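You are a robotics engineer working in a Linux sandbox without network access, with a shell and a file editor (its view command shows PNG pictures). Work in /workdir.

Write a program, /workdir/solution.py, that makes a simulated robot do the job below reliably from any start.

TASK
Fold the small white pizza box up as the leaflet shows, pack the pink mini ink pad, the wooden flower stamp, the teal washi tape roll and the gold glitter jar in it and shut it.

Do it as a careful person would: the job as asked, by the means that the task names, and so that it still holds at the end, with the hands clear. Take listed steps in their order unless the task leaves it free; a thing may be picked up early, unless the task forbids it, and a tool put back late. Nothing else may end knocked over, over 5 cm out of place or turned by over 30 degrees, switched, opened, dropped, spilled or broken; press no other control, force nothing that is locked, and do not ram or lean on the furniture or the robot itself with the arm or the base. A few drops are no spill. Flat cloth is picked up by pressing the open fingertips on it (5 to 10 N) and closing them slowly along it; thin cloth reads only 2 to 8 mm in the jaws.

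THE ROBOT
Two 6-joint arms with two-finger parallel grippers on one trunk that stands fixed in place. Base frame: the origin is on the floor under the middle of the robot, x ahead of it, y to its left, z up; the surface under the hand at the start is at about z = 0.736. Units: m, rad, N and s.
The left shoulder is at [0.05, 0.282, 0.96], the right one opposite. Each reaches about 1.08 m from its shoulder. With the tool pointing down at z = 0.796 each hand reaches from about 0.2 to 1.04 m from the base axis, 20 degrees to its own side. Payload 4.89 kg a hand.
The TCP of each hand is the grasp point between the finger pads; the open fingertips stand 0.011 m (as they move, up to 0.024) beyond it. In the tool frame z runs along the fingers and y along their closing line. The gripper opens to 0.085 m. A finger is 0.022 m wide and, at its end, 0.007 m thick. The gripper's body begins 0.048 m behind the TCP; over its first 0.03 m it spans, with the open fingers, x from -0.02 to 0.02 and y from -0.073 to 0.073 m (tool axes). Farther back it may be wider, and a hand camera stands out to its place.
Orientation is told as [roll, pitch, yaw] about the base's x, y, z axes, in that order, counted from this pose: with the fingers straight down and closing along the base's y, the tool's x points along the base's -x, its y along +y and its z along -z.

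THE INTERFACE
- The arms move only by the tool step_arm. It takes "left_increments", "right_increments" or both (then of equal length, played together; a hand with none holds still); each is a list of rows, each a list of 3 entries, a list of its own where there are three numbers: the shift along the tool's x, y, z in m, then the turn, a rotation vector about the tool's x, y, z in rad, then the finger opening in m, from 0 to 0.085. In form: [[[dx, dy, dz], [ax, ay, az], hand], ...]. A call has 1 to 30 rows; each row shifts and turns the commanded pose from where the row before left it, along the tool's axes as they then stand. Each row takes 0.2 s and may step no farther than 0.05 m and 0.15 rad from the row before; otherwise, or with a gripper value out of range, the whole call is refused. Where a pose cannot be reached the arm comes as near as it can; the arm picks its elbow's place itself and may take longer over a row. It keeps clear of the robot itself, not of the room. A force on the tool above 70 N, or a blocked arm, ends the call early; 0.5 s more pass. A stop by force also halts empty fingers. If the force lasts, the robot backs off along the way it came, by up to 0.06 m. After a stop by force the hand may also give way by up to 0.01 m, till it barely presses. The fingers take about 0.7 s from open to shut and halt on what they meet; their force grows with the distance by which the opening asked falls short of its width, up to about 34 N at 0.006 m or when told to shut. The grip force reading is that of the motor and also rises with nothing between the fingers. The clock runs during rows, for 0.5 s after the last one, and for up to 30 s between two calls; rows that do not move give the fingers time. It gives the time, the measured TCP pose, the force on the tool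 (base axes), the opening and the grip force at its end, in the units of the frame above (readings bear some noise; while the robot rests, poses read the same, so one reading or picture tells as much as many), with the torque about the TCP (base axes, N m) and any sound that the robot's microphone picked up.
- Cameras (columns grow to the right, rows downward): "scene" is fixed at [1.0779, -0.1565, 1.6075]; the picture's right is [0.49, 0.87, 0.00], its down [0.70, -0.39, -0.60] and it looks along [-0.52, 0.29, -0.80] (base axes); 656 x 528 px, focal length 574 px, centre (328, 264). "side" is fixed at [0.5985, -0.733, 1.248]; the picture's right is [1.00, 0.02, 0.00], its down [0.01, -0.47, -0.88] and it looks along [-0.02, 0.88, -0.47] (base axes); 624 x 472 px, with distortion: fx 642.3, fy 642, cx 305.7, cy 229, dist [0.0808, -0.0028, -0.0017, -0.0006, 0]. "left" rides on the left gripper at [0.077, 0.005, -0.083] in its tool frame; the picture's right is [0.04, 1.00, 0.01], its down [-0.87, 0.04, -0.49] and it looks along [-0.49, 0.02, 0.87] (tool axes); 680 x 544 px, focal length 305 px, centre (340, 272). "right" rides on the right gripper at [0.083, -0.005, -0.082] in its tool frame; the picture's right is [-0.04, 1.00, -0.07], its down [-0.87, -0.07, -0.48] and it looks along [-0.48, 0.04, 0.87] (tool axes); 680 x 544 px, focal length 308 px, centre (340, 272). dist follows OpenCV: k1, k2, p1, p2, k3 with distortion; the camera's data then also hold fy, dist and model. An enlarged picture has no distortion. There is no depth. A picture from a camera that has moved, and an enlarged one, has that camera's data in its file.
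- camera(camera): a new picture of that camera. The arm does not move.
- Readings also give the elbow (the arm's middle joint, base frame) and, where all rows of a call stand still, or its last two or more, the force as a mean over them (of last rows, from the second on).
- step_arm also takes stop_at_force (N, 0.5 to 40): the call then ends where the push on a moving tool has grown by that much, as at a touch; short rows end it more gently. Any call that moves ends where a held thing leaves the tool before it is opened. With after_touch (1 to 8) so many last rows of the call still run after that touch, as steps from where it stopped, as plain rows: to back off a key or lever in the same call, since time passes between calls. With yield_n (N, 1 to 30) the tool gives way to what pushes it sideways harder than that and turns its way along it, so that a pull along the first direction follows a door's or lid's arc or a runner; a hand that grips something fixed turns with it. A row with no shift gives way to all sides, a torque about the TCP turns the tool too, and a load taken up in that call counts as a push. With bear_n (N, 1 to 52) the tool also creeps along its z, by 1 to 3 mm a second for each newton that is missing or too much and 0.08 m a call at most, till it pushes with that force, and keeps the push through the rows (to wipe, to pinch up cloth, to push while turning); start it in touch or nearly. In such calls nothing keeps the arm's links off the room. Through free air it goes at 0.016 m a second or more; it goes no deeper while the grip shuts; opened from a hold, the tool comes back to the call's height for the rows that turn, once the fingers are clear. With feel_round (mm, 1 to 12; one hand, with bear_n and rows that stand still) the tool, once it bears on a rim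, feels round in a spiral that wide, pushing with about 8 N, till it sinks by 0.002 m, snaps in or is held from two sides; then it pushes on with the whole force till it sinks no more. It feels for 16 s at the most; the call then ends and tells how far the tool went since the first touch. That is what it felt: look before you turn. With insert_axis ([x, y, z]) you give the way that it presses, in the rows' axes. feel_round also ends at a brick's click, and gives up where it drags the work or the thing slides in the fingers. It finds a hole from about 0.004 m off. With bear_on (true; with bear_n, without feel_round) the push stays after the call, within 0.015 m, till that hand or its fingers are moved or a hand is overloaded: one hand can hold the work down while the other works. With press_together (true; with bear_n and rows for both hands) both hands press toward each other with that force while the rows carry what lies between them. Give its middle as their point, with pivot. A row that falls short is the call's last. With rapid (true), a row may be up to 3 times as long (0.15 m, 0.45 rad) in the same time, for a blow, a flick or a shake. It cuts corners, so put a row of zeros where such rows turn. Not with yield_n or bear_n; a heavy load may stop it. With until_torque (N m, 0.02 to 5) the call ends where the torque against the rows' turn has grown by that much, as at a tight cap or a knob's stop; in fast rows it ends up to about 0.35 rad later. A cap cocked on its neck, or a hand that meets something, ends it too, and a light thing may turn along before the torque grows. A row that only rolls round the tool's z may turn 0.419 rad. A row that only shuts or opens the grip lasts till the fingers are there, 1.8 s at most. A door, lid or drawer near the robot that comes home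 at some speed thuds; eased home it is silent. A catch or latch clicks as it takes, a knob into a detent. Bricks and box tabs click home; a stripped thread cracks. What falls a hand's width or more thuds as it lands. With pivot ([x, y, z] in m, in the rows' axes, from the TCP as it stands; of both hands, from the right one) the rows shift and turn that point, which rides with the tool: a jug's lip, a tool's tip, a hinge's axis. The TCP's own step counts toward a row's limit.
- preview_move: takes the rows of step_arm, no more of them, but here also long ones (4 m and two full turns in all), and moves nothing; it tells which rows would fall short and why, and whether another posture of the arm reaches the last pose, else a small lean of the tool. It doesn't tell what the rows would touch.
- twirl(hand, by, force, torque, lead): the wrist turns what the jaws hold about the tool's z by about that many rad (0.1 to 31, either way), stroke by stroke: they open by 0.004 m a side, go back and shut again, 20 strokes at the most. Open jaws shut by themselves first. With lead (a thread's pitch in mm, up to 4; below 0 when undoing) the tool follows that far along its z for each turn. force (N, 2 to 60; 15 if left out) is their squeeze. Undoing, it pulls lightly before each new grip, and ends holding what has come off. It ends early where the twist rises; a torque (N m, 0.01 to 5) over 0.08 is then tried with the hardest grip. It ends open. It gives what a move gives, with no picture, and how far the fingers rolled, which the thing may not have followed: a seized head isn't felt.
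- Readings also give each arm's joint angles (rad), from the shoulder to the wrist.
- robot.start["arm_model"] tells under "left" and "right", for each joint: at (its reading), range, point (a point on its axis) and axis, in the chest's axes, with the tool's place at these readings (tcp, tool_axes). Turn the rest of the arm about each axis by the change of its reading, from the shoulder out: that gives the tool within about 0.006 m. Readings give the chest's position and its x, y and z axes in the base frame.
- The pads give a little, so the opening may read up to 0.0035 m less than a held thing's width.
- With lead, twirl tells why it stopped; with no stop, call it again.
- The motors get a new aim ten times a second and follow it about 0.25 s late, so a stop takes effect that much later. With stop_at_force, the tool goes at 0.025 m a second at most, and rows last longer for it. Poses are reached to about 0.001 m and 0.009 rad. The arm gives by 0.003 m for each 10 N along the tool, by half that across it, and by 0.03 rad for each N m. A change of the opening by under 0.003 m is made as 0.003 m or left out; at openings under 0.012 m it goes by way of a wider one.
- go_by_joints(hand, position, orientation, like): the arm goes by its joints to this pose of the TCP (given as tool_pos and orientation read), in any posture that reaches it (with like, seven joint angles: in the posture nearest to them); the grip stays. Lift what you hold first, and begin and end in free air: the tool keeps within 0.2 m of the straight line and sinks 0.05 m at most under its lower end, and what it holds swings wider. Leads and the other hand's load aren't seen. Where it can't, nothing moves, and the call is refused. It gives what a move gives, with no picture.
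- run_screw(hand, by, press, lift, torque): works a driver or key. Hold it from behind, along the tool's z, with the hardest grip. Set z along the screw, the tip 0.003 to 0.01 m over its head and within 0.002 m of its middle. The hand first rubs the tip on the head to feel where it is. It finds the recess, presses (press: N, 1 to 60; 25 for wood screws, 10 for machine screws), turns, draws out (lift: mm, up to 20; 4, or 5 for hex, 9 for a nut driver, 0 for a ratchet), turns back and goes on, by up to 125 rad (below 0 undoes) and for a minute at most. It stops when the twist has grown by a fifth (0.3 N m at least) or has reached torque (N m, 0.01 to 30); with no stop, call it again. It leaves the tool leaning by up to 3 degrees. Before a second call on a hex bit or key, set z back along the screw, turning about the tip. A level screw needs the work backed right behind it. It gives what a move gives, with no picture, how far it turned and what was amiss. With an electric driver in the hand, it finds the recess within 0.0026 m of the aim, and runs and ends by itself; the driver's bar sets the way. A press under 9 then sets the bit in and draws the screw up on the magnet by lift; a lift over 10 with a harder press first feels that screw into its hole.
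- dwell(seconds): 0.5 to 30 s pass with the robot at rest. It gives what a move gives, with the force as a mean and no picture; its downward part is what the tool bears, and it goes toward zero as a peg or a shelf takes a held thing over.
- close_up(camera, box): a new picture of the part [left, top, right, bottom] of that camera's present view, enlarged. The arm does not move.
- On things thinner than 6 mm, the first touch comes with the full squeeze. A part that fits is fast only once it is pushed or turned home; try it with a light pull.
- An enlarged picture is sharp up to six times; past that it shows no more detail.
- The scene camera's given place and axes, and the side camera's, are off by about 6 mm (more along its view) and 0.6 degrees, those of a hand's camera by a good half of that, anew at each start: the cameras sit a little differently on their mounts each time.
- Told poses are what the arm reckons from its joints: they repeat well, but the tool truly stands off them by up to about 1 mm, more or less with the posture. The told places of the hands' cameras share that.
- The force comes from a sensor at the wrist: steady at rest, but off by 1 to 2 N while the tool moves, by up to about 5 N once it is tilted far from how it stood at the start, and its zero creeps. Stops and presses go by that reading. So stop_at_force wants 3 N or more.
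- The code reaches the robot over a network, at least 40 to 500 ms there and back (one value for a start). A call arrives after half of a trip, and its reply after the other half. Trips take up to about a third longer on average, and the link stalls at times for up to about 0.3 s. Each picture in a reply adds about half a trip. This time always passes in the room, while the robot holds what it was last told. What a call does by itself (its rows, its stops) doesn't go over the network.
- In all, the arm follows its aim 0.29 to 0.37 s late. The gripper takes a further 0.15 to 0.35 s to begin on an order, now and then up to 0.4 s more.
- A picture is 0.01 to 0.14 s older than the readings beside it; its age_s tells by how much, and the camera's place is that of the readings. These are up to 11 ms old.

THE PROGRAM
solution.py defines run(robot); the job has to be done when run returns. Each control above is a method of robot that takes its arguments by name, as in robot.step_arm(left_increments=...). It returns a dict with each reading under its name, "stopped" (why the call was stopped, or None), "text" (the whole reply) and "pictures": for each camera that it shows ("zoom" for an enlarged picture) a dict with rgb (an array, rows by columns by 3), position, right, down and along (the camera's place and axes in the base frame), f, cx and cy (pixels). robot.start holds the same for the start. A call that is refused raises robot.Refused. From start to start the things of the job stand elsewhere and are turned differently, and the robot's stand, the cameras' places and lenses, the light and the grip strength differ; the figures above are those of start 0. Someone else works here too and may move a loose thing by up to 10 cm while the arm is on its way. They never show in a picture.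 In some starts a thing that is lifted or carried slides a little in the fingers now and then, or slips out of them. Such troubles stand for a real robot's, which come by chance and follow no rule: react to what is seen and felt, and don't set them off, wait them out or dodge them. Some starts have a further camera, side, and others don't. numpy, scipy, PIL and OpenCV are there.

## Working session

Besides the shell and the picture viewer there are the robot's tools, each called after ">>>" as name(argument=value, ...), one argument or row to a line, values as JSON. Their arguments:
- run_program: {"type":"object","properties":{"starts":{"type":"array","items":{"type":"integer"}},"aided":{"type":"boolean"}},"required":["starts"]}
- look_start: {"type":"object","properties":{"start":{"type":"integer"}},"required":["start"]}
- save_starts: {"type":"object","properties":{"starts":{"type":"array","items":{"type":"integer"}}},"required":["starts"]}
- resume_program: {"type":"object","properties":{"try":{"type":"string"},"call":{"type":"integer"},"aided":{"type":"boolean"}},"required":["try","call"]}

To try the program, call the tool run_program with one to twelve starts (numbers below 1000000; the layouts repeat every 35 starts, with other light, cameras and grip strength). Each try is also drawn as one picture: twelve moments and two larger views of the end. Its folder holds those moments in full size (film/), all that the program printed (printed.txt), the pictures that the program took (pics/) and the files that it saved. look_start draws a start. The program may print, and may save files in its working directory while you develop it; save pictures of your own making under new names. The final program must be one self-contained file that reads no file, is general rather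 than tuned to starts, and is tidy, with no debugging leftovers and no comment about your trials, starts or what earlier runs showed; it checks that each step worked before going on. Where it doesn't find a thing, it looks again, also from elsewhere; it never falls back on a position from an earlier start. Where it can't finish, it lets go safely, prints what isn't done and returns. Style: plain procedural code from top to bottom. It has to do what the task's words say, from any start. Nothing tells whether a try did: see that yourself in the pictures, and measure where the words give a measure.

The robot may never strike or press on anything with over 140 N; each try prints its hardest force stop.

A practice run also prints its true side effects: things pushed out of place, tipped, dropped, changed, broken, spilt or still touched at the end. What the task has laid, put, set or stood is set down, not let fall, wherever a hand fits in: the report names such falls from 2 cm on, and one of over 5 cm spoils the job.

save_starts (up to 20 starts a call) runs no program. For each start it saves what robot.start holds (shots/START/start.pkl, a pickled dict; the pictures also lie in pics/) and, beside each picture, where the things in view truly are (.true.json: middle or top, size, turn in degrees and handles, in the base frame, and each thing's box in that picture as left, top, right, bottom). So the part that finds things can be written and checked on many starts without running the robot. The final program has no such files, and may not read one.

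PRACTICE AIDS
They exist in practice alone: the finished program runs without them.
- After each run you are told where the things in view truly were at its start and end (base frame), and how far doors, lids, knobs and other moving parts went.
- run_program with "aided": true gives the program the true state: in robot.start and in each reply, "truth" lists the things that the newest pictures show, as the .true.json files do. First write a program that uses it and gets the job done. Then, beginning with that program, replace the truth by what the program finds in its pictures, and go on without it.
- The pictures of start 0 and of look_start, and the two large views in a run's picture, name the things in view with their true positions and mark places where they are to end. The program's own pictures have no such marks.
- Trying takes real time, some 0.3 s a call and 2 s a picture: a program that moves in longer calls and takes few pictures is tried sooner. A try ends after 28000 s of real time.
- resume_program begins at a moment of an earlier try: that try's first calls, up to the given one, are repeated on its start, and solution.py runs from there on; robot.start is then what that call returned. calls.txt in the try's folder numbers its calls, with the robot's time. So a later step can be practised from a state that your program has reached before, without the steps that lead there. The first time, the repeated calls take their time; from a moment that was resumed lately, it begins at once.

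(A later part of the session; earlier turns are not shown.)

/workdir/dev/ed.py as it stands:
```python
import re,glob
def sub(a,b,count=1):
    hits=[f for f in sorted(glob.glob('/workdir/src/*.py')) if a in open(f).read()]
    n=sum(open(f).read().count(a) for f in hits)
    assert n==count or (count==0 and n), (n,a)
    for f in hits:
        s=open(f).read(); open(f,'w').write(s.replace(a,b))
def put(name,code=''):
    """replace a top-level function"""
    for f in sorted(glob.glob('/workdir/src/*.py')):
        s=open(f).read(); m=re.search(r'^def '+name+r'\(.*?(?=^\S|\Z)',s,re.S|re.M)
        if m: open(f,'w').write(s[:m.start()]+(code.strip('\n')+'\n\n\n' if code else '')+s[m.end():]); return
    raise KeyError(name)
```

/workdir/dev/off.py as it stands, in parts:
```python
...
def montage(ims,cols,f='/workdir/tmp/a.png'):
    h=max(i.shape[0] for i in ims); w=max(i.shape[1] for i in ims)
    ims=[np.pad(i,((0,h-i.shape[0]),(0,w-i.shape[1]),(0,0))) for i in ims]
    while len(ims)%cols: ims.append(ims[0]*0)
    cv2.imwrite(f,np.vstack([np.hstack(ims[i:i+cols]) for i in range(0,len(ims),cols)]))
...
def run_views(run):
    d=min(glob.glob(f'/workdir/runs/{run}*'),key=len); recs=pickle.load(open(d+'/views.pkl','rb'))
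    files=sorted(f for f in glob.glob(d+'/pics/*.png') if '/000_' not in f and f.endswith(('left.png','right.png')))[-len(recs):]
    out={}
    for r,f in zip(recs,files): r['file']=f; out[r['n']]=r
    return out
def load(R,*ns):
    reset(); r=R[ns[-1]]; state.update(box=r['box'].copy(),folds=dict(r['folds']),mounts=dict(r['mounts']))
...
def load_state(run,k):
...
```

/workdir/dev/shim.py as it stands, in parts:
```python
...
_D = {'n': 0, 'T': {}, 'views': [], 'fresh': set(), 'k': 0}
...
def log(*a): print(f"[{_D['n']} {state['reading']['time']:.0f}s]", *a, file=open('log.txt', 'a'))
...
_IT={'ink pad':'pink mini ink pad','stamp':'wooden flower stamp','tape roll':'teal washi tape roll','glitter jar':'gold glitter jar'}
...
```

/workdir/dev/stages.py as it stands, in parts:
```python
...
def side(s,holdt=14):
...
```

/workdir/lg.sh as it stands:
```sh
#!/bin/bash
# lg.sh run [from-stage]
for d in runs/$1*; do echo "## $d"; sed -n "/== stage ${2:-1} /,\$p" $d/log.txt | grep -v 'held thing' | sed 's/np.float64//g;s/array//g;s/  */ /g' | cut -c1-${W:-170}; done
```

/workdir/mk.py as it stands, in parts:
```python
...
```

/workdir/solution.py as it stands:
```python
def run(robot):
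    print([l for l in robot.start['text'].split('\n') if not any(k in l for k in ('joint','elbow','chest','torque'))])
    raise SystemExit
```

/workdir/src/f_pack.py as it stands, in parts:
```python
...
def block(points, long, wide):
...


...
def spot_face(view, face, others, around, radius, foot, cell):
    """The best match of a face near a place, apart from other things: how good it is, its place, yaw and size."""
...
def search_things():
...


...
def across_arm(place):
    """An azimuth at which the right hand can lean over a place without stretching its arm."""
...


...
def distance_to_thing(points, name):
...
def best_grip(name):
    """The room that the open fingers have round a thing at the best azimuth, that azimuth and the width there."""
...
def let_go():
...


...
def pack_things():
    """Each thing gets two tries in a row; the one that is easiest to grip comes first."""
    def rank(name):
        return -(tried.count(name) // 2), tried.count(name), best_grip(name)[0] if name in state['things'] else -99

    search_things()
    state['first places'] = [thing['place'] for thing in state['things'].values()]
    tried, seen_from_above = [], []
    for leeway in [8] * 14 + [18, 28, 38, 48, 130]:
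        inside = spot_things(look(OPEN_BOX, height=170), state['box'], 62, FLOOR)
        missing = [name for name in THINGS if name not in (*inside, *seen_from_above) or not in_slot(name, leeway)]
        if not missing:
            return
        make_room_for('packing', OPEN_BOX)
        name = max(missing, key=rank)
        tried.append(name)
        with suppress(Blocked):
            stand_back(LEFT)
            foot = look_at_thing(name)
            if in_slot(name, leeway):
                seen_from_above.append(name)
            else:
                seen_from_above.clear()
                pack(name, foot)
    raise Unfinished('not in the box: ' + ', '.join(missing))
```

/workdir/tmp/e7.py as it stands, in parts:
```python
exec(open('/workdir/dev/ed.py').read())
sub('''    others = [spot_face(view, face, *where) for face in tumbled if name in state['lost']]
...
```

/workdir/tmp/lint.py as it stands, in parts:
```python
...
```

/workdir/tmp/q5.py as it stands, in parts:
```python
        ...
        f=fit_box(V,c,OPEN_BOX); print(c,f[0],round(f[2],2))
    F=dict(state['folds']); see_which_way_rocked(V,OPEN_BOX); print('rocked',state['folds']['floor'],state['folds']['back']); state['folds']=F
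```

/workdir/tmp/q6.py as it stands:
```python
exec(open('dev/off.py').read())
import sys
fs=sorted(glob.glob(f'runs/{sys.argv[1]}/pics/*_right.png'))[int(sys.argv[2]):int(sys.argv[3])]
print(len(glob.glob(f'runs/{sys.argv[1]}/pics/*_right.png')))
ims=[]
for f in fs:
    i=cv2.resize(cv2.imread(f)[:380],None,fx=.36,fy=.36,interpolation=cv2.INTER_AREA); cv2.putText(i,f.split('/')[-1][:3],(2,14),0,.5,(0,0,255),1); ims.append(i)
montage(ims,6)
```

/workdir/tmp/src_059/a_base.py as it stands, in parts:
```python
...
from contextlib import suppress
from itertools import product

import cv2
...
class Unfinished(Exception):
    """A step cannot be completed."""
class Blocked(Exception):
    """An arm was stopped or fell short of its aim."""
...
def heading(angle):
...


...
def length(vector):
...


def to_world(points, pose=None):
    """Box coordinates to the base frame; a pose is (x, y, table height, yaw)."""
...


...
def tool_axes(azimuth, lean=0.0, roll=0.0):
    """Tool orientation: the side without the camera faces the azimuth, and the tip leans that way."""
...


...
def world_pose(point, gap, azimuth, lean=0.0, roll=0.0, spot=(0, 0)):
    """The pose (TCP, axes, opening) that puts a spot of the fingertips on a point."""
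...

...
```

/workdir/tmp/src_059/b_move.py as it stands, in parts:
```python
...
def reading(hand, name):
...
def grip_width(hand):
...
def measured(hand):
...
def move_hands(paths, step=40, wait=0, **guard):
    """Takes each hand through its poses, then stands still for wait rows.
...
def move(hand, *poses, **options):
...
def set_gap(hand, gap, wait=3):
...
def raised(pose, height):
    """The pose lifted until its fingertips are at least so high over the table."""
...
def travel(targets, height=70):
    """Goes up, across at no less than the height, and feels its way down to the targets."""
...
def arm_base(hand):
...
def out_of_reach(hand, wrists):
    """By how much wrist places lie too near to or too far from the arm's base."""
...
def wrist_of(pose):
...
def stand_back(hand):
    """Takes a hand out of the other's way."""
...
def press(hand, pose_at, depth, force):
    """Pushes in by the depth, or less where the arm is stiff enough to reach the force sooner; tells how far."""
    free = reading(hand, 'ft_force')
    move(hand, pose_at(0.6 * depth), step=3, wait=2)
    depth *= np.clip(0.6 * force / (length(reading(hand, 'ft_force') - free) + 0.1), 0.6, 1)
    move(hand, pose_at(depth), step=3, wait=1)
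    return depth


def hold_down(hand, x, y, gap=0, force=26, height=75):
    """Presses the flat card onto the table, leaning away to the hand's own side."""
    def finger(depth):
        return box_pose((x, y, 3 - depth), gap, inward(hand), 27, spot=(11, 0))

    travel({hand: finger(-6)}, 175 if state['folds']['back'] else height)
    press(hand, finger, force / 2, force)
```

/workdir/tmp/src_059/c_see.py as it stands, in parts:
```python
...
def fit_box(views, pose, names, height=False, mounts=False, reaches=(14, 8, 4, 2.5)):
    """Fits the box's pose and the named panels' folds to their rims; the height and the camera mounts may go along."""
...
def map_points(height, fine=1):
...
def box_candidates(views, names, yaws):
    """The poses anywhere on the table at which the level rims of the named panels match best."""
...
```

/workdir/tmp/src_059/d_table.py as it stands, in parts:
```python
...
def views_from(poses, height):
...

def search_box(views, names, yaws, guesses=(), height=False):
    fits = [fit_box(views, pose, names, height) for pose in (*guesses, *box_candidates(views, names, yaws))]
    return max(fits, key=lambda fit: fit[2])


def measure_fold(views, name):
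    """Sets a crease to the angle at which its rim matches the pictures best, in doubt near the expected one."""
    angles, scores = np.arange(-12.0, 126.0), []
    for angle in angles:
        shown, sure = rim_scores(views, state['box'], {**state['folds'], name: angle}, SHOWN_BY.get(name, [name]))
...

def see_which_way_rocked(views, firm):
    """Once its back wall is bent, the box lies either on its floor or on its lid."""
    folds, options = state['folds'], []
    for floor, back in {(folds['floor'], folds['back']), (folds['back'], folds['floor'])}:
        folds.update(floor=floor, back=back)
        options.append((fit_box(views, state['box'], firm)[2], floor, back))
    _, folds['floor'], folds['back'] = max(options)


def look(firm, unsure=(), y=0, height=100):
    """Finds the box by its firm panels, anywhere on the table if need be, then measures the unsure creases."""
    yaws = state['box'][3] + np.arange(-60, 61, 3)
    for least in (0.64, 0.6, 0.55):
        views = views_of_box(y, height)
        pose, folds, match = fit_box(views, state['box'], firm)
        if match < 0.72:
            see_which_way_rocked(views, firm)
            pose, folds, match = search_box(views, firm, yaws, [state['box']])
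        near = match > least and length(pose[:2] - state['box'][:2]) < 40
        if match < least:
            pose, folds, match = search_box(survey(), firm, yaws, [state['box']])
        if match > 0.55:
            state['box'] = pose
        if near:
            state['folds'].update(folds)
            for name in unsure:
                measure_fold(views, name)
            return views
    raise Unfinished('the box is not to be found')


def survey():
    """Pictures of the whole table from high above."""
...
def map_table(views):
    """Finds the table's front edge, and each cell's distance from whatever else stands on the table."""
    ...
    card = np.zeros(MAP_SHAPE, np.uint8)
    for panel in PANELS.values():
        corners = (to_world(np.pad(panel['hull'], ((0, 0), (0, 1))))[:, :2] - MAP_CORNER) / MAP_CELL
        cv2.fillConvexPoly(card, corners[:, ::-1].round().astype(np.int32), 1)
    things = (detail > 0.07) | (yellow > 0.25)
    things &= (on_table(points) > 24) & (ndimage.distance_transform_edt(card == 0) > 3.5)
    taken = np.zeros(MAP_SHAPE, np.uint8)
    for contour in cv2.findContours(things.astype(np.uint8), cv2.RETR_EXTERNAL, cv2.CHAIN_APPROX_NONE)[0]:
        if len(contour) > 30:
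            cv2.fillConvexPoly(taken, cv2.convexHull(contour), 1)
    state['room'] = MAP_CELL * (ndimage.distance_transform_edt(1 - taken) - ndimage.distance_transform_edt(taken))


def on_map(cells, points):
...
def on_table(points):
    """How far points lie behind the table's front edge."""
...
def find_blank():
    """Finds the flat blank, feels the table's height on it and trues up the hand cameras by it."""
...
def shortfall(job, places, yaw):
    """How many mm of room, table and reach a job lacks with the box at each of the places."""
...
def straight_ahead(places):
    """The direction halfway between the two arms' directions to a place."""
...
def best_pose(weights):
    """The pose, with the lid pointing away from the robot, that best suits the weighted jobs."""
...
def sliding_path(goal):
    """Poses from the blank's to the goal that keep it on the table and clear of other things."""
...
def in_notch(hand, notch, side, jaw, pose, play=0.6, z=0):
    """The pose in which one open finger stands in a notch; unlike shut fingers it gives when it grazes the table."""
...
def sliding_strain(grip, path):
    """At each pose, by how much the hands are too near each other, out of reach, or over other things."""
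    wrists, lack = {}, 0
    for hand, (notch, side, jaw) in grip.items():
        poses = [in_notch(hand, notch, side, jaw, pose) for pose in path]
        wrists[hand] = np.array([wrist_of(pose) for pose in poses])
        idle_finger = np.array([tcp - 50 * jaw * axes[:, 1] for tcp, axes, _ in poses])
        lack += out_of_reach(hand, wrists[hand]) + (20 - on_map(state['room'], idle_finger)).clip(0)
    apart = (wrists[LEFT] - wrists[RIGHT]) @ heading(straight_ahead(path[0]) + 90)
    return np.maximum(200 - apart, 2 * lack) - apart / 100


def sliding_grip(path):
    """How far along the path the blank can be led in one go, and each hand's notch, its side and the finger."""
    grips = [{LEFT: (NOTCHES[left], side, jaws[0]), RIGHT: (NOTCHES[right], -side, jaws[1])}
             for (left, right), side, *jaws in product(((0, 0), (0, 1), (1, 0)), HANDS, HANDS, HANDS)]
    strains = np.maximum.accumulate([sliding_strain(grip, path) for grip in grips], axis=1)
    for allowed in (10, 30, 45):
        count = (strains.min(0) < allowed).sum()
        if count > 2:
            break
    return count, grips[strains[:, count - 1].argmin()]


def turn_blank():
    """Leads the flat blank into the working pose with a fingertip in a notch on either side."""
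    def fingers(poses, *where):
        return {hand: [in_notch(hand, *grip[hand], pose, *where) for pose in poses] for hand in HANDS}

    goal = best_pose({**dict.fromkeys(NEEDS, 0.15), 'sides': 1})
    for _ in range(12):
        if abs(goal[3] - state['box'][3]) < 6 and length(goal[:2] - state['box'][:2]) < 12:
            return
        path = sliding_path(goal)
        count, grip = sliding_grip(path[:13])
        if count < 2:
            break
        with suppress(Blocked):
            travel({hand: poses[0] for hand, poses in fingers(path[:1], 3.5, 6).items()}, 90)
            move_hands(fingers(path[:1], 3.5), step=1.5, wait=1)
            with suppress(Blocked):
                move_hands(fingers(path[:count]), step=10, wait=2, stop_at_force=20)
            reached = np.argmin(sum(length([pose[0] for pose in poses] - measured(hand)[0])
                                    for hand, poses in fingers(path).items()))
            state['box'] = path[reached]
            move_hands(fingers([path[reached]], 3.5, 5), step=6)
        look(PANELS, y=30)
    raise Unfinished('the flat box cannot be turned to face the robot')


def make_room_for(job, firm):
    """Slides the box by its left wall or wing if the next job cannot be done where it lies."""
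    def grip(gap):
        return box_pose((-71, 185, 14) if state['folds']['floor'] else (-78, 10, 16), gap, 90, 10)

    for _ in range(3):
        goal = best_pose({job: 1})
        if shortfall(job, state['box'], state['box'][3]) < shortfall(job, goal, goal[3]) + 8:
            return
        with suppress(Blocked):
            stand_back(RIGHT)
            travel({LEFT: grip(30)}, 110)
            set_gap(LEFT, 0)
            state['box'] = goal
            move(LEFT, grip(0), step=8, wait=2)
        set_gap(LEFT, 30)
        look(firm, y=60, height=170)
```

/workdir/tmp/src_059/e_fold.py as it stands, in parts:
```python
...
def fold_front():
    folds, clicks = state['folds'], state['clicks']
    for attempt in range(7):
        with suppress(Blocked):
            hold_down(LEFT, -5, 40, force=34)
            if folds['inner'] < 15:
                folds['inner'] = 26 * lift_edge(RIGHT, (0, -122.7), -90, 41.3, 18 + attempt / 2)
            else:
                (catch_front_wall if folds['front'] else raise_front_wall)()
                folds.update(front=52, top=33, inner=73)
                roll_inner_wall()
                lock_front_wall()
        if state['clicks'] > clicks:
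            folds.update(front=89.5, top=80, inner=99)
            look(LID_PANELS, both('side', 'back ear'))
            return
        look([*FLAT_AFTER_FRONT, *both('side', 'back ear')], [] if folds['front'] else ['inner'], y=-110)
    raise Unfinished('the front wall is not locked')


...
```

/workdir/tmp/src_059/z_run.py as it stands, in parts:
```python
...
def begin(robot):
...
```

```bash
cd /workdir && cat > tmp/e1.py <<'E'
exec(open('dev/ed.py').read())
sub('''def hold_down(''','''def graze(hand, pose_at):
    """Lowers an open finger until it just feels the table; tells the height that it is then aimed at."""
    free = reading(hand, 'ft_force')
    for z in (0.6, -0.1, -0.8, -1.5):
        move(hand, pose_at(z), step=3)
        if (measured(hand)[0] - state['aims'][hand][0])[2] > 3:
            raise Blocked('something is under the finger')
        if (reading(hand, 'ft_force') - free)[2] > 1.2:
            break
    return z


def hold_down(''')
sub('''    free = reading(hand, 'ft_force')
    move(hand, pad(width + 5, 0.6), step=3)
    squeeze = press(hand, lambda depth: pad(width - depth, 0.6), squeeze, 1.3 * squeeze)
    move(hand, *[pad(width * cos(a) - squeeze, 0.9 + 0.92 * width * sin(a)) for a in range(4, 53, 4)], step=10, wait=1)
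''','''    free = reading(hand, 'ft_force')
    low = graze(hand, lambda z: pad(width + 5, z))
    squeeze = press(hand, lambda depth: pad(width - depth, low), squeeze, 1.3 * squeeze)
    arc = [pad(width * cos(a) - squeeze, low + 0.3 + 0.92 * width * sin(a)) for a in range(4, 53, 4)]
    move(hand, *arc, step=10, wait=1)
''')
put('search_box','''
def search_box(views, names, yaws, guesses=(), height=False):
    """The best fit anywhere in the pictures. Once its back wall is bent, the box lies on its floor or on its lid."""
    folds, fits = state['folds'], []
    for _ in {folds['floor'], folds['back']}:
        fits += [fit_box(views, pose, names, height) for pose in (*guesses, *box_candidates(views, names, yaws))]
        folds.update(floor=folds['back'], back=folds['floor'])
    return max(fits, key=lambda fit: fit[2])
''')
put('see_which_way_rocked')
sub('''            see_which_way_rocked(views, firm)
''','')
sub('''            state['box'] = pose
        if near:''','''            state['box'] = pose
            state['folds'].update(floor=folds['floor'], back=folds['back'])
        if near:''')
sub('''        if len(contour) > 30:
            cv2.fillConvexPoly(taken, cv2.convexHull(contour), 1)
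''','''        if len(contour) > 30:
            hull, rectangle = cv2.convexHull(contour), cv2.boxPoints(cv2.minAreaRect(contour)).round().astype(np.int32)
            cv2.fillConvexPoly(taken, rectangle if cv2.contourArea(hull) > 0.88 * cv2.contourArea(rectangle) else hull, 1)
''')
sub('''        idle_finger = np.array([tcp - 50 * jaw * axes[:, 1] for tcp, axes, _ in poses])
        lack += out_of_reach(hand, wrists[hand]) + (20 - on_map(state['room'], idle_finger)).clip(0)
''','''        fingers = np.array([[tcp + 50 * way * axes[:, 1] for way in HANDS] for tcp, axes, _ in poses])
        lack += out_of_reach(hand, wrists[hand]) + (20 - on_map(state['room'], fingers)).clip(0).max(1)
''')
sub('''def sliding_grip(path):
    """How far along the path the blank can be led in one go, and each hand's notch, its side and the finger."""
''','''def sliding_grip(path, barred):
    """How far along the path the blank can be led in one go, and each hand's notch, its side and the finger."""
''')
sub('''    strains = np.maximum.accumulate([sliding_strain(grip, path) for grip in grips], axis=1)
''','''    strains = np.maximum.accumulate([sliding_strain(grip, path) + 25 * barred.count(grip) for grip in grips], axis=1)
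''')
put('turn_blank','''
def turn_blank():
    """Leads the flat blank into the working pose with a fingertip in a notch on either side."""
    def fingers(poses, play, z):
        return {hand: [in_notch(hand, *grip[hand], pose, play, low[hand] + z) for pose in poses] for hand in HANDS}

    goal, low, barred = best_pose({**dict.fromkeys(NEEDS, 0.15), 'sides': 1}), dict.fromkeys(HANDS, 0), []
    for _ in range(14):
        if abs(goal[3] - state['box'][3]) < 6 and length(goal[:2] - state['box'][:2]) < 12:
            return
        path = sliding_path(goal)
        count, grip = sliding_grip(path[:13], barred)
        if count < 2:
            break
        barred.append(grip)
        with suppress(Blocked):
            travel({hand: poses[0] for hand, poses in fingers(path[:1], 3.5, 6).items()}, 90)
            for hand in HANDS:
                low[hand] = graze(hand, partial(in_notch, hand, *grip[hand], path[0], 3.5))
            barred.clear()
            with suppress(Blocked):
                move_hands(fingers(path[:count], 0.6, -0.5), step=10, wait=2, stop_at_force=20)
            reached = np.argmin(sum(length([pose[0] for pose in poses] - measured(hand)[0])
                                    for hand, poses in fingers(path, 0.6, 0).items()))
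            state['box'] = path[reached]
            move_hands(fingers([path[reached]], 3.5, 5), step=6)
        look(PANELS, y=30)
    raise Unfinished('the flat box cannot be turned to face the robot')
''')
sub('from itertools import product\n','from functools import partial\nfrom itertools import product\n')
sub('''            hold_down(LEFT, -5, 40, force=34)
            if folds['inner'] < 15:
''','''            hold_down(LEFT, -5, 40, force=34 if folds['inner'] < 15 else 24)
            if folds['inner'] < 15:
''')
sub('''        if shortfall(job, state['box'], state['box'][3]) < shortfall(job, goal, goal[3]) + 8:
            return
''','''        gain = shortfall(job, state['box'], state['box'][3]) - shortfall(job, goal, goal[3])
        if gain < 8 and abs(goal[3] - state['box'][3]) < 15:
            return
''')
sub('''        if not missing:
            return
        make_room_for('packing', OPEN_BOX)
''','''        make_room_for('packing', OPEN_BOX)
        if not missing:
            return
''')
E
python3 tmp/e1.py && python3 mk.py final && python3 tmp/lint.py
cat > tmp/q8.py <<'E'
exec(open('dev/off.py').read())
import sys
ims=[]
for d in sorted(glob.glob('runs/05[178]_*')+glob.glob('runs/060_*')):
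    run=d[5:]; R=run_views(run); ns=list(R)[:6]; V,true,_=load(R,*ns); load_state(run,2); old=state['room']
    map_table(V)
    goal = best_pose({**dict.fromkeys(NEEDS, 0.15), 'sides': 1}); start=state['box'].copy(); steps=[]
    b=R[ns[-1]]['T']['small goods board']; state['things']={'b':dict(place=1000*np.array(b['centre'][:2]),yaw=b['yaw'],size=1000*np.array(b['size']),round=False)}
    rim=np.vstack([p['points'] for p in PANELS.values()]); clear=[]
    for _ in range(8):
        if abs(goal[3] - state['box'][3]) < 6 and length(goal[:2] - state['box'][:2]) < 12: break
        path=sliding_path(goal); c,g=sliding_grip(path[:13],[]); steps.append((int(c),round(sliding_strain(g,path[:max(c,1)]).max())))
        if c<2: break
        clear+=[distance_to_thing(to_world(rim,p),'b').min() for p in path[:c]]
        state['box']=path[c-1]
    print(run,goal.round(),steps,'board clear',np.round([clear[0],min(clear)]) if clear else '', [round(float(shortfall(j,best_pose({j:1}),best_pose({j:1})[3]))) for j in NEEDS])
    im=np.dstack([(old<0)*200,(old<0)*200,(state['room']<0)*200]).astype(np.uint8)
    for p,c in ((start,(0,255,255)),(goal,(0,255,0))):
        for q in (to_world(rim,p)[:,:2]-MAP_CORNER)/MAP_CELL: im[int(q[0]),int(q[1])]=c
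    ims.append(im[60:300,60:310][::-1,::-1])
montage(ims,6)
E
python3 tmp/q8.py
```

```text
unused run
unused score in box_candidates
[(645, 122)] 0 1494
051_start36 [412.  79. 747. -86.] [(7, -1), (4, 3)] board clear [26. 26.] [0, 0, 0, 0]
051_start38 [422. 118. 739. -86.] [(5, 19)] board clear [14. 14.] [0, 0, 0, 0]
051_start40 [532. 107. 740. -86.] [(13, -2), (10, 4), (4, -2)] board clear [43. 36.] [0, 0, 0, 0]Traceback (most recent call last):
  File "/workdir/tmp/q8.py", line 8, in <module>
    b=R[ns[-1]]['T']['small goods board']; state['things']={'b':dict(place=1000*np.array(b['centre'][:2]),yaw=b['yaw'],size=1000*np.array(b['size']),round=False)}
      ~~~~~~~~~~~~~~^^^^^^^^^^^^^^^^^^^^^
KeyError: 'small goods board'
```

```bash
cd /workdir && sed -i "s/b=R\[ns\[-1\]\]\['T'\]\['small goods board'\]/b=next(r['T']['small goods board'] for r in R.values() if 'small goods board' in r['T'])/" tmp/q8.py && python3 tmp/q8.py
```

```text
051_start36 [412.  79. 747. -86.] [(7, -1), (4, 3)] board clear [26. 26.] [0, 0, 0, 0]
051_start38 [422. 118. 739. -86.] [(5, 19)] board clear [14. 14.] [0, 0, 0, 0]
051_start40 [532. 107. 740. -86.] [(13, -2), (10, 4), (4, -2)] board clear [43. 36.] [0, 0, 0, 0]
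051_start43 [493. 264. 743. -82.] [(7, 8)] board clear [49. 20.] [0, 0, 0, 0]
051_start48 [614. 141. 731. -78.] [(13, -2), (4, -2)] board clear [36. 36.] [0, 0, 0, 0]
051_start53 [536. 255. 748. -82.] [(4, -3)] board clear [80. 45.] [0, 0, 0, 0]
051_start62 [614. 138. 746. -78.] [(3, 1), (13, 8), (3, -2)] board clear [77. 18.] [0, 0, 0, 0]
051_start66 [675. 133. 749. -86.] [(13, 14), (4, -2)] board clear [3. 3.] [0, 0, 0, 0]
057_start81 [605. 180. 733. -82.] [(9, 3)] board clear [86. 86.] [0, 0, 0, 0]
057_start82 [598. 180. 740. -82.] [(9, 20)] board clear [20. 20.] [0, 0, 0, 0]
057_start84 [581. 189. 742. -82.] [(8, -2), (5, -2)] board clear [39. 39.] [0, 0, 0, 0]
057_start86 [568. 159. 733. -86.] [(6, 3), (5, -2)] board clear [19. 19.] [0, 0, 0, 0]
057_start87 [508. 173. 737. -82.] [(7, -2)] board clear [35. 35.] [0, 0, 0, 0]
057_start89 [606. 178. 730. -82.] [(13, -3), (6, -2)] board clear [69. 69.] [0, 0, 0, 0]
057_start90 [438.  24. 749. -90.] [(13, 23), (5, -2)] board clear [13. 13.] [0, 0, 0, 0]
057_start91 [537.  76. 748. -86.] [(13, 4), (7, -2), (4, -2)] board clear [42. 25.] [0, 0, 0, 0]
058_start100 [479. 223. 732. -82.] [(6, 9)] board clear [60. 60.] [0, 0, 0, 0]
058_start90 [438.  24. 749. -90.] [(13, 23), (5, -2)] board clear [13. 13.] [0, 0, 0, 0]
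058_start93 [438. 143. 732. -86.] [(3, 9), (4, 9)] board clear [56. 47.] [0, 0, 0, 0]
058_start94 [532.  35. 732. -90.] [(8, 8)] board clear [2. 2.] [0, 0, 0, 0]
058_start95 [549. 129. 749. -86.] [(10, 7), (9, -2), (5, -2)] board clear [17. 17.] [0, 0, 0, 0]
058_start96 [491. 142. 745. -86.] [(13, -2), (7, -2)] board clear [57. 36.] [0, 0, 0, 0]
058_start98 [589. 166. 749. -86.] [(6, -2)] board clear [5. 5.] [0, 0, 0, 0]
058_start99 [492.  68. 731. -86.] [(13, -3), (8, 0), (4, -2)] board clear [28. 27.] [0, 0, 0, 0]
060_start103 [532.  44. 741. -90.] [(11, 28)] board clear [1. 1.] [0, 0, 0, 0]
060_start111 [601. 180. 733. -82.] [(8, -2)] board clear [150. 125.] [0, 0, 0, 0]
060_start114 [608. 197. 749. -86.] [(7, 28), (9, 7), (5, -2)] board clear [12. 12.] [0, 0, 0, 0]
060_start120 [605. 178. 732. -82.] [(13, 0), (13, -2), (4, -2)] board clear [96. 80.] [0, 0, 0, 0]
```

View /workdir/tmp/a.png

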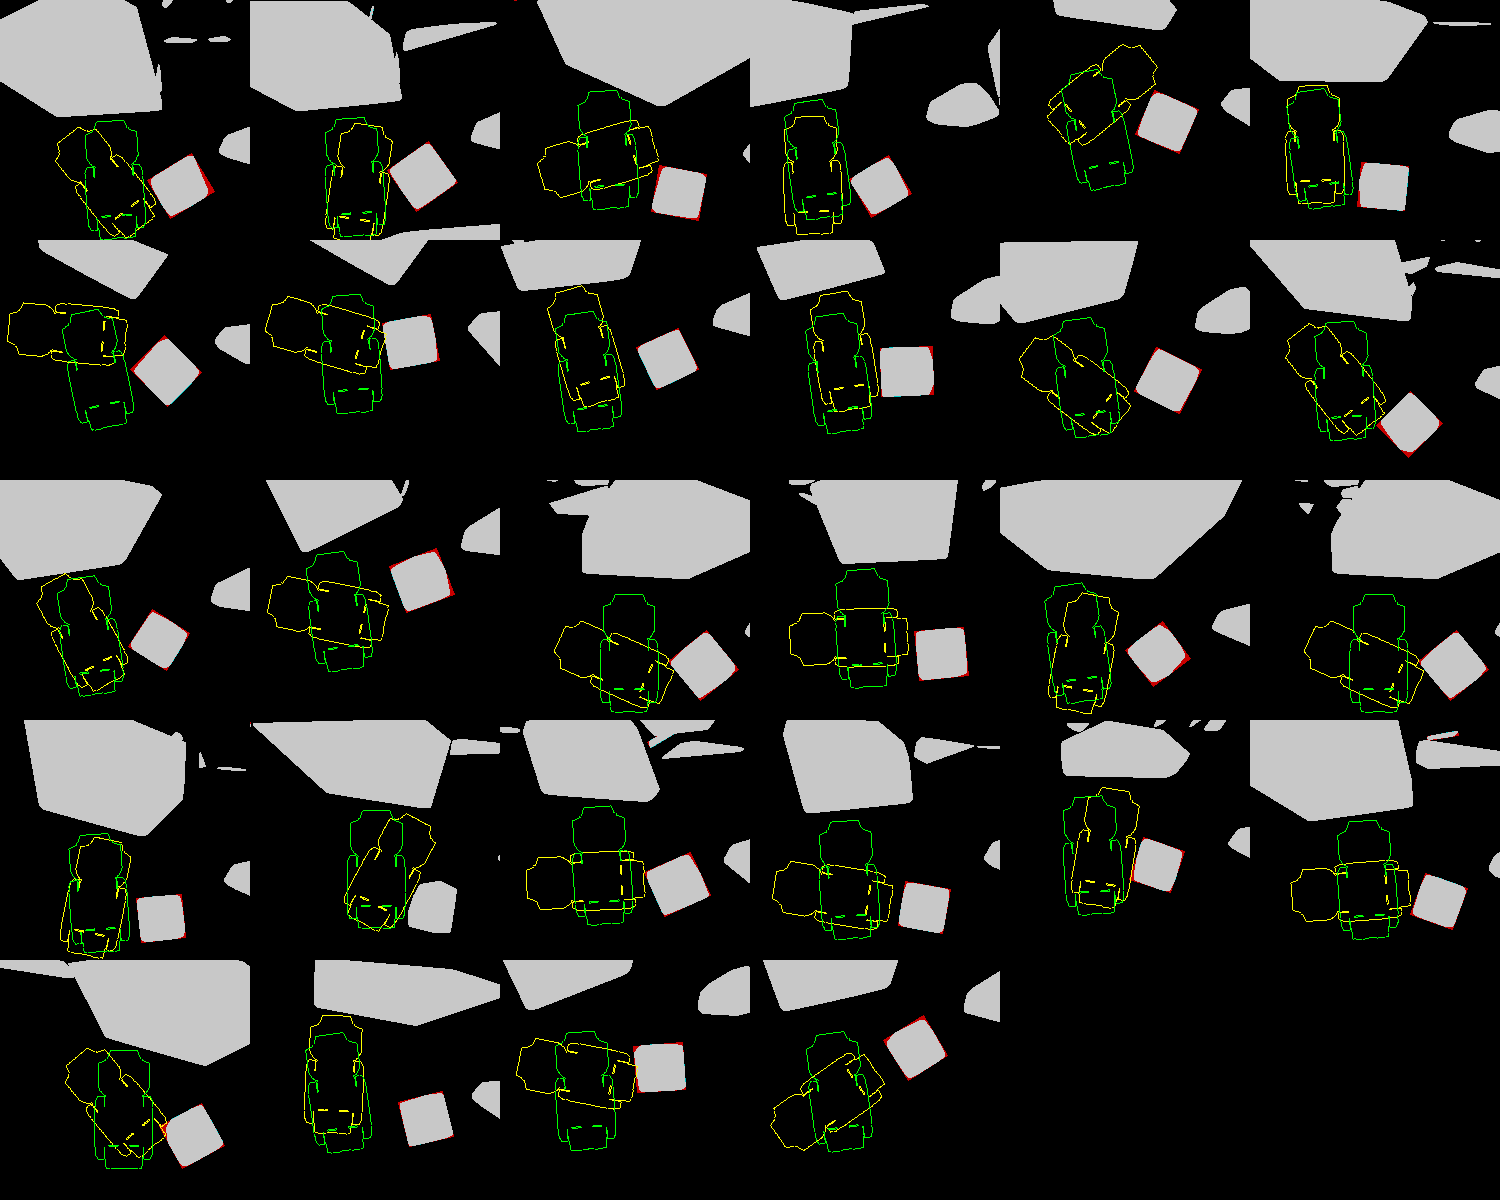

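```bash
cd /workdir && python3 - <<'E'
exec(open('dev/ed.py').read())
sub('''            hull, rectangle = cv2.convexHull(contour), cv2.boxPoints(cv2.minAreaRect(contour)).round().astype(np.int32)
            cv2.fillConvexPoly(taken, rectangle if cv2.contourArea(hull) > 0.88 * cv2.contourArea(rectangle) else hull, 1)
''','''            hull, oblong = cv2.convexHull(contour), cv2.boxPoints(cv2.minAreaRect(contour)).round().astype(np.int32)
            cv2.fillConvexPoly(taken, oblong if cv2.contourArea(hull) > 0.85 * cv2.contourArea(oblong) else hull, 1)
''')
E
cat > tmp/q9.py <<'E'
exec(open('dev/off.py').read())
import sys
part=int(sys.argv[1]); rng=np.random.default_rng(part); N=0
rim=np.vstack([p['points'] for p in PANELS.values()])
for d in sorted(glob.glob('runs/05[178]_*')+glob.glob('runs/060_*'))[part::2]:
    run=d[5:]; R=run_views(run); load_state(run,2); start=state['box'].copy()
    b=next(r['T']['small goods board'] for r in R.values() if 'small goods board' in r['T'])
    B=dict(place=1000*np.array(b['centre'][:2]),yaw=b['yaw'],size=1000*np.array(b['size']),round=False); state['things']={'b':dict(B)}
    P=map_points(0); rest=(state['room']<0)&(distance_to_thing(P,'b')>25)
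    k=0
    for _ in range(400):
        state['things']['b'].update(place=B['place']+rng.uniform(-40,40,2),yaw=rng.uniform(0,90)); state['box']=start.copy()
        c0=distance_to_thing(to_world(rim),'b').min()
        if not 0<c0<25: continue
        k+=1; N+=1
        taken=rest|(distance_to_thing(P,'b')<4)
        state['room']=MAP_CELL*(ndimage.distance_transform_edt(~taken)-ndimage.distance_transform_edt(taken))
        goal = best_pose({**dict.fromkeys(NEEDS, 0.15), 'sides': 1}); steps=[]; clear=[c0]; fc=[99]; ap=[300]; bad=True
        for _ in range(10):
            if abs(goal[3] - state['box'][3]) < 6 and length(goal[:2] - state['box'][:2]) < 12: bad=False; break
            path=sliding_path(goal); c,g=sliding_grip(path[:13],[]); steps.append((int(c),round(sliding_strain(g,path[:max(c,1)]).max())))
            if c<2: break
            clear+=[distance_to_thing(to_world(rim,p),'b').min() for p in path[:c]]
            for p in path[:c]:
                W=[]
                for h in HANDS:
                    t,a,_=q=in_notch(h,*g[h],p,3.5); j=g[h][2]; W.append(wrist_of(q))
                    fc.append(distance_to_thing(np.array([t+a@(x,j*y,0) for x in (-11,0,11) for y in (42.5,49.5)]),'b').min())
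                ap.append((W[0]-W[1])@heading(straight_ahead(path[0])+90))
            state['box']=path[c-1]
        if bad or min(fc)<0 or min(clear)<-3: print(run,round(start[3]),'BAD'*bad,steps,'rim',round(c0),round(min(clear)),'finger',round(min(fc)),'apart',round(min(ap)),flush=True)
        if k>=8: break
print(N)
E
(OMP_NUM_THREADS=1 python3 tmp/q9.py 0 > tmp/o0 2>&1 &  OMP_NUM_THREADS=1 python3 tmp/q9.py 1 > tmp/o1 2>&1; wait); cat tmp/o0 tmp/o1
```

```text
051_start48 -140  [(13, 8), (4, 8)] rim 6 6 finger -2 apart 203
057_start90 -24  [(13, 21), (5, -2)] rim 4 4 finger -3 apart 213
99
051_start38 -98  [(5, 37)] rim 5 5 finger -12 apart 214
058_start90 -24  [(13, 21), (5, -2)] rim 4 4 finger -3 apart 209
104
```

```bash
cd /workdir && python3 - <<'E'
exec(open('dev/ed.py').read())
sub('''        look(PANELS, y=30)
    raise Unfinished('the flat box cannot be turned to face the robot')
''','''        look(PANELS, y=30)
    if abs(goal[3] - state['box'][3]) > 20:
        raise Unfinished('the flat box cannot be turned to face the robot')
''')
E
python3 mk.py 060_start111 16
```

```text
runs/060_start111/state_16.pkl call 319
```

>>> resume_program(
  try="059_start111",
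  call=416,
  aided=true,
)

```text
start 111: the program ran to its end; ended at 1643 s after 153 calls; force stops 0; side effects: none; picture: runs/064_start111/film.png
truly, at the start (base frame, m): small white pizza box middle [0.672, 0.204, 0.735], turned -92.0 degrees; pink mini ink pad middle [0.621, -0.18, 0.751], turned 18.0 degrees; small white pizza box inside top [0.674, 0.204, 0.736], turned -92.0 degrees; wooden flower stamp middle [0.532, -0.118, 0.754], turned 97.0 degrees; teal washi tape roll middle [0.543, -0.188, 0.752], turned -67.0 degrees; gold glitter jar middle [0.584, -0.133, 0.755], turned 112.0 degrees; small white pizza box front wall middle [0.571, 0.208, 0.735], turned to -0.0 degrees (shut 90.0, open 0.0); small white pizza box wall top middle [0.548, 0.208, 0.735], turned to 0.0 degrees (shut 90.0, open 0.0); small white pizza box inner wall middle [0.525, 0.209, 0.735], turned to 0.0 degrees (shut 90.0, open 0.0); small white pizza box right front ear middle [0.566, 0.112, 0.735], turned to 0.0 degrees (shut 90.0, open 0.0); small white pizza box right side middle [0.669, 0.108, 0.735], turned to 0.0 degrees (shut 90.0, open 0.0); small white pizza box left front ear middle [0.573, 0.304, 0.735], turned to 0.0 degrees (shut 90.0, open 0.0); flowered tea towel middle [0.632, -0.501, 0.755], its own corners [[0.649, -0.351, 0.734], [0.689, -0.491, 0.736], [0.558, -0.566, 0.735], [0.651, -0.503, 0.797]], 22% lying open; small goods board middle [0.56, -0.164, 0.737], turned 104.0 degrees; small white pizza box left side middle [0.675, 0.3, 0.735], turned to 0.0 degrees (shut 90.0, open 0.0); small white pizza box back wall middle [0.773, 0.201, 0.735], turned to -0.0 degrees (shut 90.0, open 0.0)
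truly, at the end (base frame, m): small white pizza box middle [0.588, 0.241, 0.735], turned -82.0 degrees; pink mini ink pad middle [0.62, 0.272, 0.746], turned -82.0 degrees; small white pizza box inside top [0.59, 0.242, 0.736], turned -82.0 degrees; wooden flower stamp middle [0.521, 0.064, 0.75], turned -83.0 degrees; teal washi tape roll middle [0.563, 0.203, 0.747], turned -107.0 degrees; gold glitter jar middle [0.628, 0.206, 0.75], turned -180.0 degrees; small white pizza box left side middle [0.577, 0.317, 0.754], turned to 89.5 degrees (shut 90.0, open 0.0); small white pizza box left lid wing middle [0.738, 0.334, 0.823], turned to 96.0 degrees (shut 90.0, open 0.0); small white pizza box left back ear middle [0.66, 0.307, 0.754], turned to 84.8 degrees (shut 90.0, open 0.0); small white pizza box wall top middle [0.51, 0.23, 0.775], turned to 79.1 degrees (shut 90.0, open 0.0); small white pizza box front wall middle [0.507, 0.23, 0.754], turned to 89.4 degrees (shut 90.0, open 0.0); small white pizza box lid middle [0.755, 0.265, 0.81], turned to -0.3 degrees (shut 90.0, open 0.0); small white pizza box back wall middle [0.683, 0.255, 0.748], turned to 40.9 degrees (shut 90.0, open 0.0); small white pizza box lid flap middle [0.811, 0.273, 0.875], turned to 57.3 degrees (shut 90.0, open 0.0); small white pizza box right side middle [0.599, 0.165, 0.754], turned to 88.3 degrees (shut 90.0, open 0.0); small white pizza box right lid wing middle [0.758, 0.194, 0.823], turned to 94.5 degrees (shut 90.0, open 0.0)
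truly, parts that move: small white pizza box front wall turns from 90 (shut) to 0 (open) degrees: -0 at the start, -0 to 89.4 on the way, 89.4 at the end; small white pizza box wall top turns from 90 (shut) to 0 (open) degrees: 0 at the start, 0 to 79.1 on the way, 79.1 at the end; small white pizza box inner wall turns from 90 (shut) to 0 (open) degrees: 0 at the start, 0 to 99.6 on the way, 99.6 at the end; small white pizza box right front ear turns from 90 (shut) to 0 (open) degrees: 0 at the start, 0 to 89.5 on the way, 89.5 at the end; small white pizza box right side turns from 90 (shut) to 0 (open) degrees: 0 at the start, 0 to 88.3 on the way, 88.3 at the end; small white pizza box left front ear turns from 90 (shut) to 0 (open) degrees: 0 at the start, 0 to 0 on the way, 0 at the end; small white pizza box left side turns from 90 (shut) to 0 (open) degrees: 0 at the start, 0 to 89.5 on the way, 89.5 at the end; small white pizza box back wall turns from 90 (shut) to 0 (open) degrees: -0 at the start, -0 to 41 on the way, 40.9 at the end
Not done: packing the things, shutting the box (the stamp is not to be found).
```

```bash
cd /workdir; W=150 ./lg.sh 064_start111 16 | sed 's/|.*true/|/' | cut -c1-125; cat > tmp/q10.py <<'E'
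exec(open('dev/off.py').read())
R=run_views('064_start111'); last=None
for n,r in R.items():
    s=r['T'].get('wooden flower stamp'); s=s and (s['centre'],s['yaw'],s['tilt'],s['foot_top_z'])
    if s!=last: print(n,s)
    last=s
print([(n,r['file'].split('/')[-1][:5]) for n,r in R.items() if r['hand']==1])
E
python3 tmp/q10.py; python3 tmp/q6.py 064_start111 0 40
```

```text
## runs/064_start111
[319 1105s] == stage 16 pack_things () [601.7 183.5 732.9 -82. ]
[331 1123s] spot 400 g87/5 t86/1 i86/3 s76/1
[336 1151s] search_box (([ 620. , 305. , 732.9, -106.7]), (0.8474263404043542))
[341 1164s] look d [ 18.3 120.9 -24.7] q0.86 | [-0.5 -0.2 2.1] y-107 t0
[341 1164s] spot 62 t78/3 i76/3 g91/2
[341 1164s] best_pose [588. 240.5 732.9 -82. ]
[351 1197s] look d [0.4 0.6 0.2] q0.87 | [-0. -0.4 2.1] y-82 t0
[351 1197s] best_pose [588.4 233. 732.9 -82. ]
[356 1210s] spot 150 s78/1
[356 1210s] footing 8.0
[356 1210s] pack stamp [ 7.3 110. 32. ]
[369 1245s] look d [-0. -0. -0.1] q0.88 | [-0. -0.4 2.1] y-82 t0
[369 1245s] spot 62 t77/2 i71/2 g91/2
[369 1245s] best_pose [588.4 233. 732.9 -82. ]
[374 1262s] spot 150 t89/2 i84/5 g92/3
[378 1272s] spot 150 t89/2 i85/5 g92/3
[390 1305s] spot 400 g90/2 t87/1 i88/2
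[395 1346s] spot 150 t89/2 i85/5 g92/3
[409 1379s] spot 400 g90/2 t87/1 i87/2
[414 1420s] spot 150 t90/2 i85/5 g92/3
[427 1451s] spot 400 g89/2 t87/1 i87/2
[432 1492s] spot 150 t89/2 i85/5 g92/3
[446 1525s] spot 400 g90/2 t87/1 i86/2
[452 1567s] spot 150 t89/2 i84/5 g92/3
[466 1600s] spot 400 g89/2 t86/1 i85/2
322 ([0.544, -0.188, 0.754], -74.0, 0, [0.741, 0.766])
368 ([0.521, 0.064, 0.75], -83.0, 90, [0.733, 0.767])
[(323, '477_r'), (327, '481_r'), (331, '485_r'), (336, '491_r'), (341, '496_r'), (351, '506_r'), (356, '512_r'), (369, '525_r'), (374, '530_r'), (378, '535_r'), (382, '539_r'), (386, '543_r'), (390, '547_r'), (395, '553_r'), (400, '558_r'), (404, '562_r'), (409, '567_r'), (414, '573_r'), (418, '577_r'), (422, '581_r'), (427, '586_r'), (432, '592_r'), (436, '596_r'), (441, '601_r'), (446, '606_r'), (452, '612_r'), (457, '618_r'), (461, '622_r'), (466, '627_r')]
29
```

View /workdir/tmp/a.png

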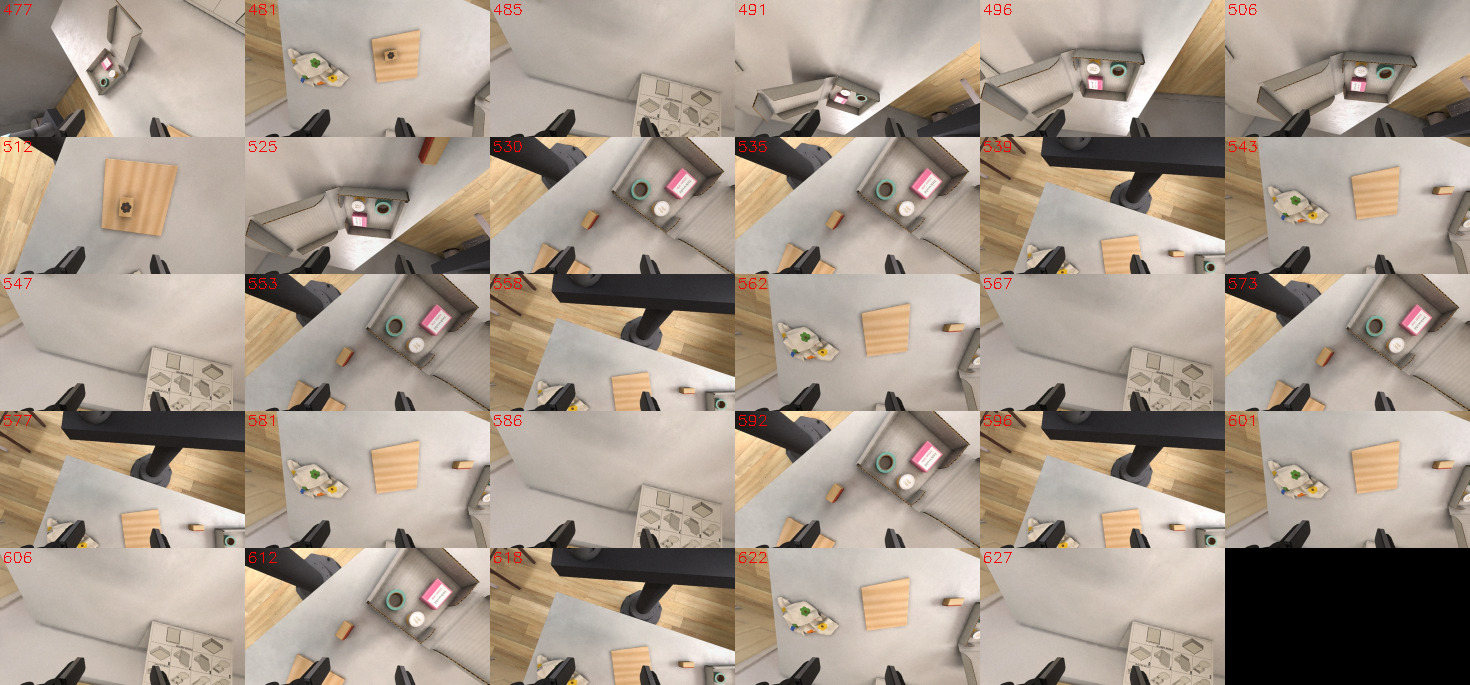

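```bash
cd /workdir; cat dev/x3.py; ls -d runs/054*; cat > tmp/q11.py <<'E'
exec(open('dev/off.py').read())
R=run_views('064_start111'); true=np.array([521,64.])
faces=THINGS['stamp']+[((25,46,34),180,YELLOW,lambda p:block(p,25,46)),((25,34,46),180,YELLOW,lambda p:block(p,25,34))]
for n,cell in ((374,1.),(381,2.),(382,2.),(385,2.),(386,2.)):
    V,_,_=load(R,n); print(n,[(round(f['match'],2),round(length(f['place']-true))) for f in (spot_face(V[0],fa,[],true,60,BOARD,cell) for fa in faces)])
E
python3 tmp/q11.py
```

```text
def _above(name):
    place=1000*np.array(_D['T'][_IT[name]]['centre'][:2])
    axes = tool_axes(max(bearing(place - arm_base(RIGHT)[:2]) - 100, -80), -12)
    views_from({RIGHT: (np.r_[place, state['box'][2] + 270] - axes @ HAND_CAMERA, axes, OPEN)}, 120)
    t=_D['T'][_IT[name]]; log('PIC',name,t['tilt'],t['foot_top_z'],t['centre'])
    return 1000*np.array(t['centre'][:2]),1000*np.array(t['foot_top_z'])
def run(robot):
    begin(robot); find_blank(); turn_blank()
    search_things()
    for name in THINGS:
        th=state['things'][name]; az=best_grip(name)[1]; w=th['size'][1]
        if length(th['place']-arm_base(RIGHT)[:2])>700: continue
        for l0,l1 in ((-45,40),(-8,40)):
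            try:
                place,(z0,z1)=_above(name) if l0==-8 else (th['place'],(state['box'][2]+8,0))
                h=12 if l0==-45 else max(4,z1-z0-25)
                grip=(*world_pose((*place,z0+h),w,az,l0)[:2],w+14)
                travel({RIGHT:grip},70); set_gap(RIGHT,0,wait=5); log('w',grip_width(RIGHT))
                az=70; P=lambda z:(*world_pose((*th['place'],state['box'][2]+8+z),w,az,l1)[:2],0)
                move(RIGHT,raised(state['aims'][RIGHT],70),P(70),step=15,wait=3)
                with suppress(Blocked): move(RIGHT,P(36),step=10,stop_at_force=4); move(RIGHT,P(10),step=1.5,stop_at_force=4)
                let_go()
            except Blocked as e: log('blocked',str(e)[:50]); let_go()
        _above(name)
    survey()
runs/054_start62
runs/054_start76
runs/054_start77
runs/054_start80
374 [(0.28, 22), (0.62, 9), (0.62, 14), (0.69, 4), (0.86, 6), (0.7, 5)]
381 [(0.06, 41), (0.03, 59), (0.09, 59), (0.09, 62), (0.02, 66), (0.03, 67)]
382 [(0.02, 65), (0.02, 76), (0.04, 78), (0.04, 82), (0.02, 69), (0.02, 66)]
385 [(0.35, 15), (0.61, 3), (0.64, 18), (0.67, 8), (0.82, 10), (0.71, 8)]
386 [(0.41, 36), (0.54, 22), (0.59, 24), (0.63, 8), (0.71, 14), (0.69, 42)]
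```

```bash
cd /workdir && cat > dev/x5.py <<'E'
def _above(name):
    place=1000*np.array(_D['T'][_IT[name]]['centre'][:2])
    axes = tool_axes(across_arm(place), -12)
    views_from({RIGHT: (np.r_[place+(8,8), state['box'][2] + 270] - axes @ HAND_CAMERA, axes, OPEN)}, 120)
    t=_D['T'][_IT[name]]; log('PIC',name,t['tilt'],t['foot_top_z'],t['centre'])
    return 1000*np.array(t['centre'][:2]),1000*np.array(t['foot_top_z'])
def run(robot):
    begin(robot); find_blank(); search_things()
    P=map_points(0)[...,:2]; rim=to_world(np.vstack([p['points'] for p in PANELS.values()]+[[(0,y,0) for y in range(-100,300,30)]]))[::3,:2]
    ok=(state['room']>50)&(on_table(P)>60)&(np.min([length(P-q) for q in rim],0)>55)&(length(P-arm_base(RIGHT)[:2])>400)
    spots={}
    for name in THINGS:
        c=np.where(ok,length(P-(480,-250)),1e9); spots[name]=P.reshape(-1,2)[c.argmin()]; ok&=length(P-spots[name])>105
    log(spots); AZ={n:best_grip(n)[1] for n in THINGS}; W={n:state['things'][n]['size'][1] for n in THINGS}
    now={n:_above(n) for n in THINGS}
    for l0,l1 in ((0,0),(-45,40),(-8,40)):
        for name in sorted(THINGS,key=lambda n:-best_grip(n)[0]):
            w=W[name]; place,(z0,z1)=now[name]
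            try:
                h=12 if l0==-45 else max(4,z1-z0-25)
                travel({RIGHT:(*world_pose((*place,z0+h),w,AZ[name],l0)[:2],w+14)},70); set_gap(RIGHT,0,wait=5); log('w',grip_width(RIGHT))
                az=AZ[name]=85; Q=lambda z:(*world_pose((*spots[name],state['box'][2]+z),w,az,l1)[:2],0)
                move(RIGHT,raised(state['aims'][RIGHT],70),Q(70),step=20,wait=3)
                with suppress(Blocked): move(RIGHT,Q(36 if l0 else 15),step=10,stop_at_force=4); move(RIGHT,Q(10 if l0 else 2),step=1.5,stop_at_force=4)
                let_go()
            except Blocked as e: log('blocked',str(e)[:50]); let_go()
        now={n:_above(n) for n in THINGS}
        survey(); log('SURVEY'); stand_back(LEFT)
E
X=dev/x5.py python3 mk.py
```

```text
(no output)
```

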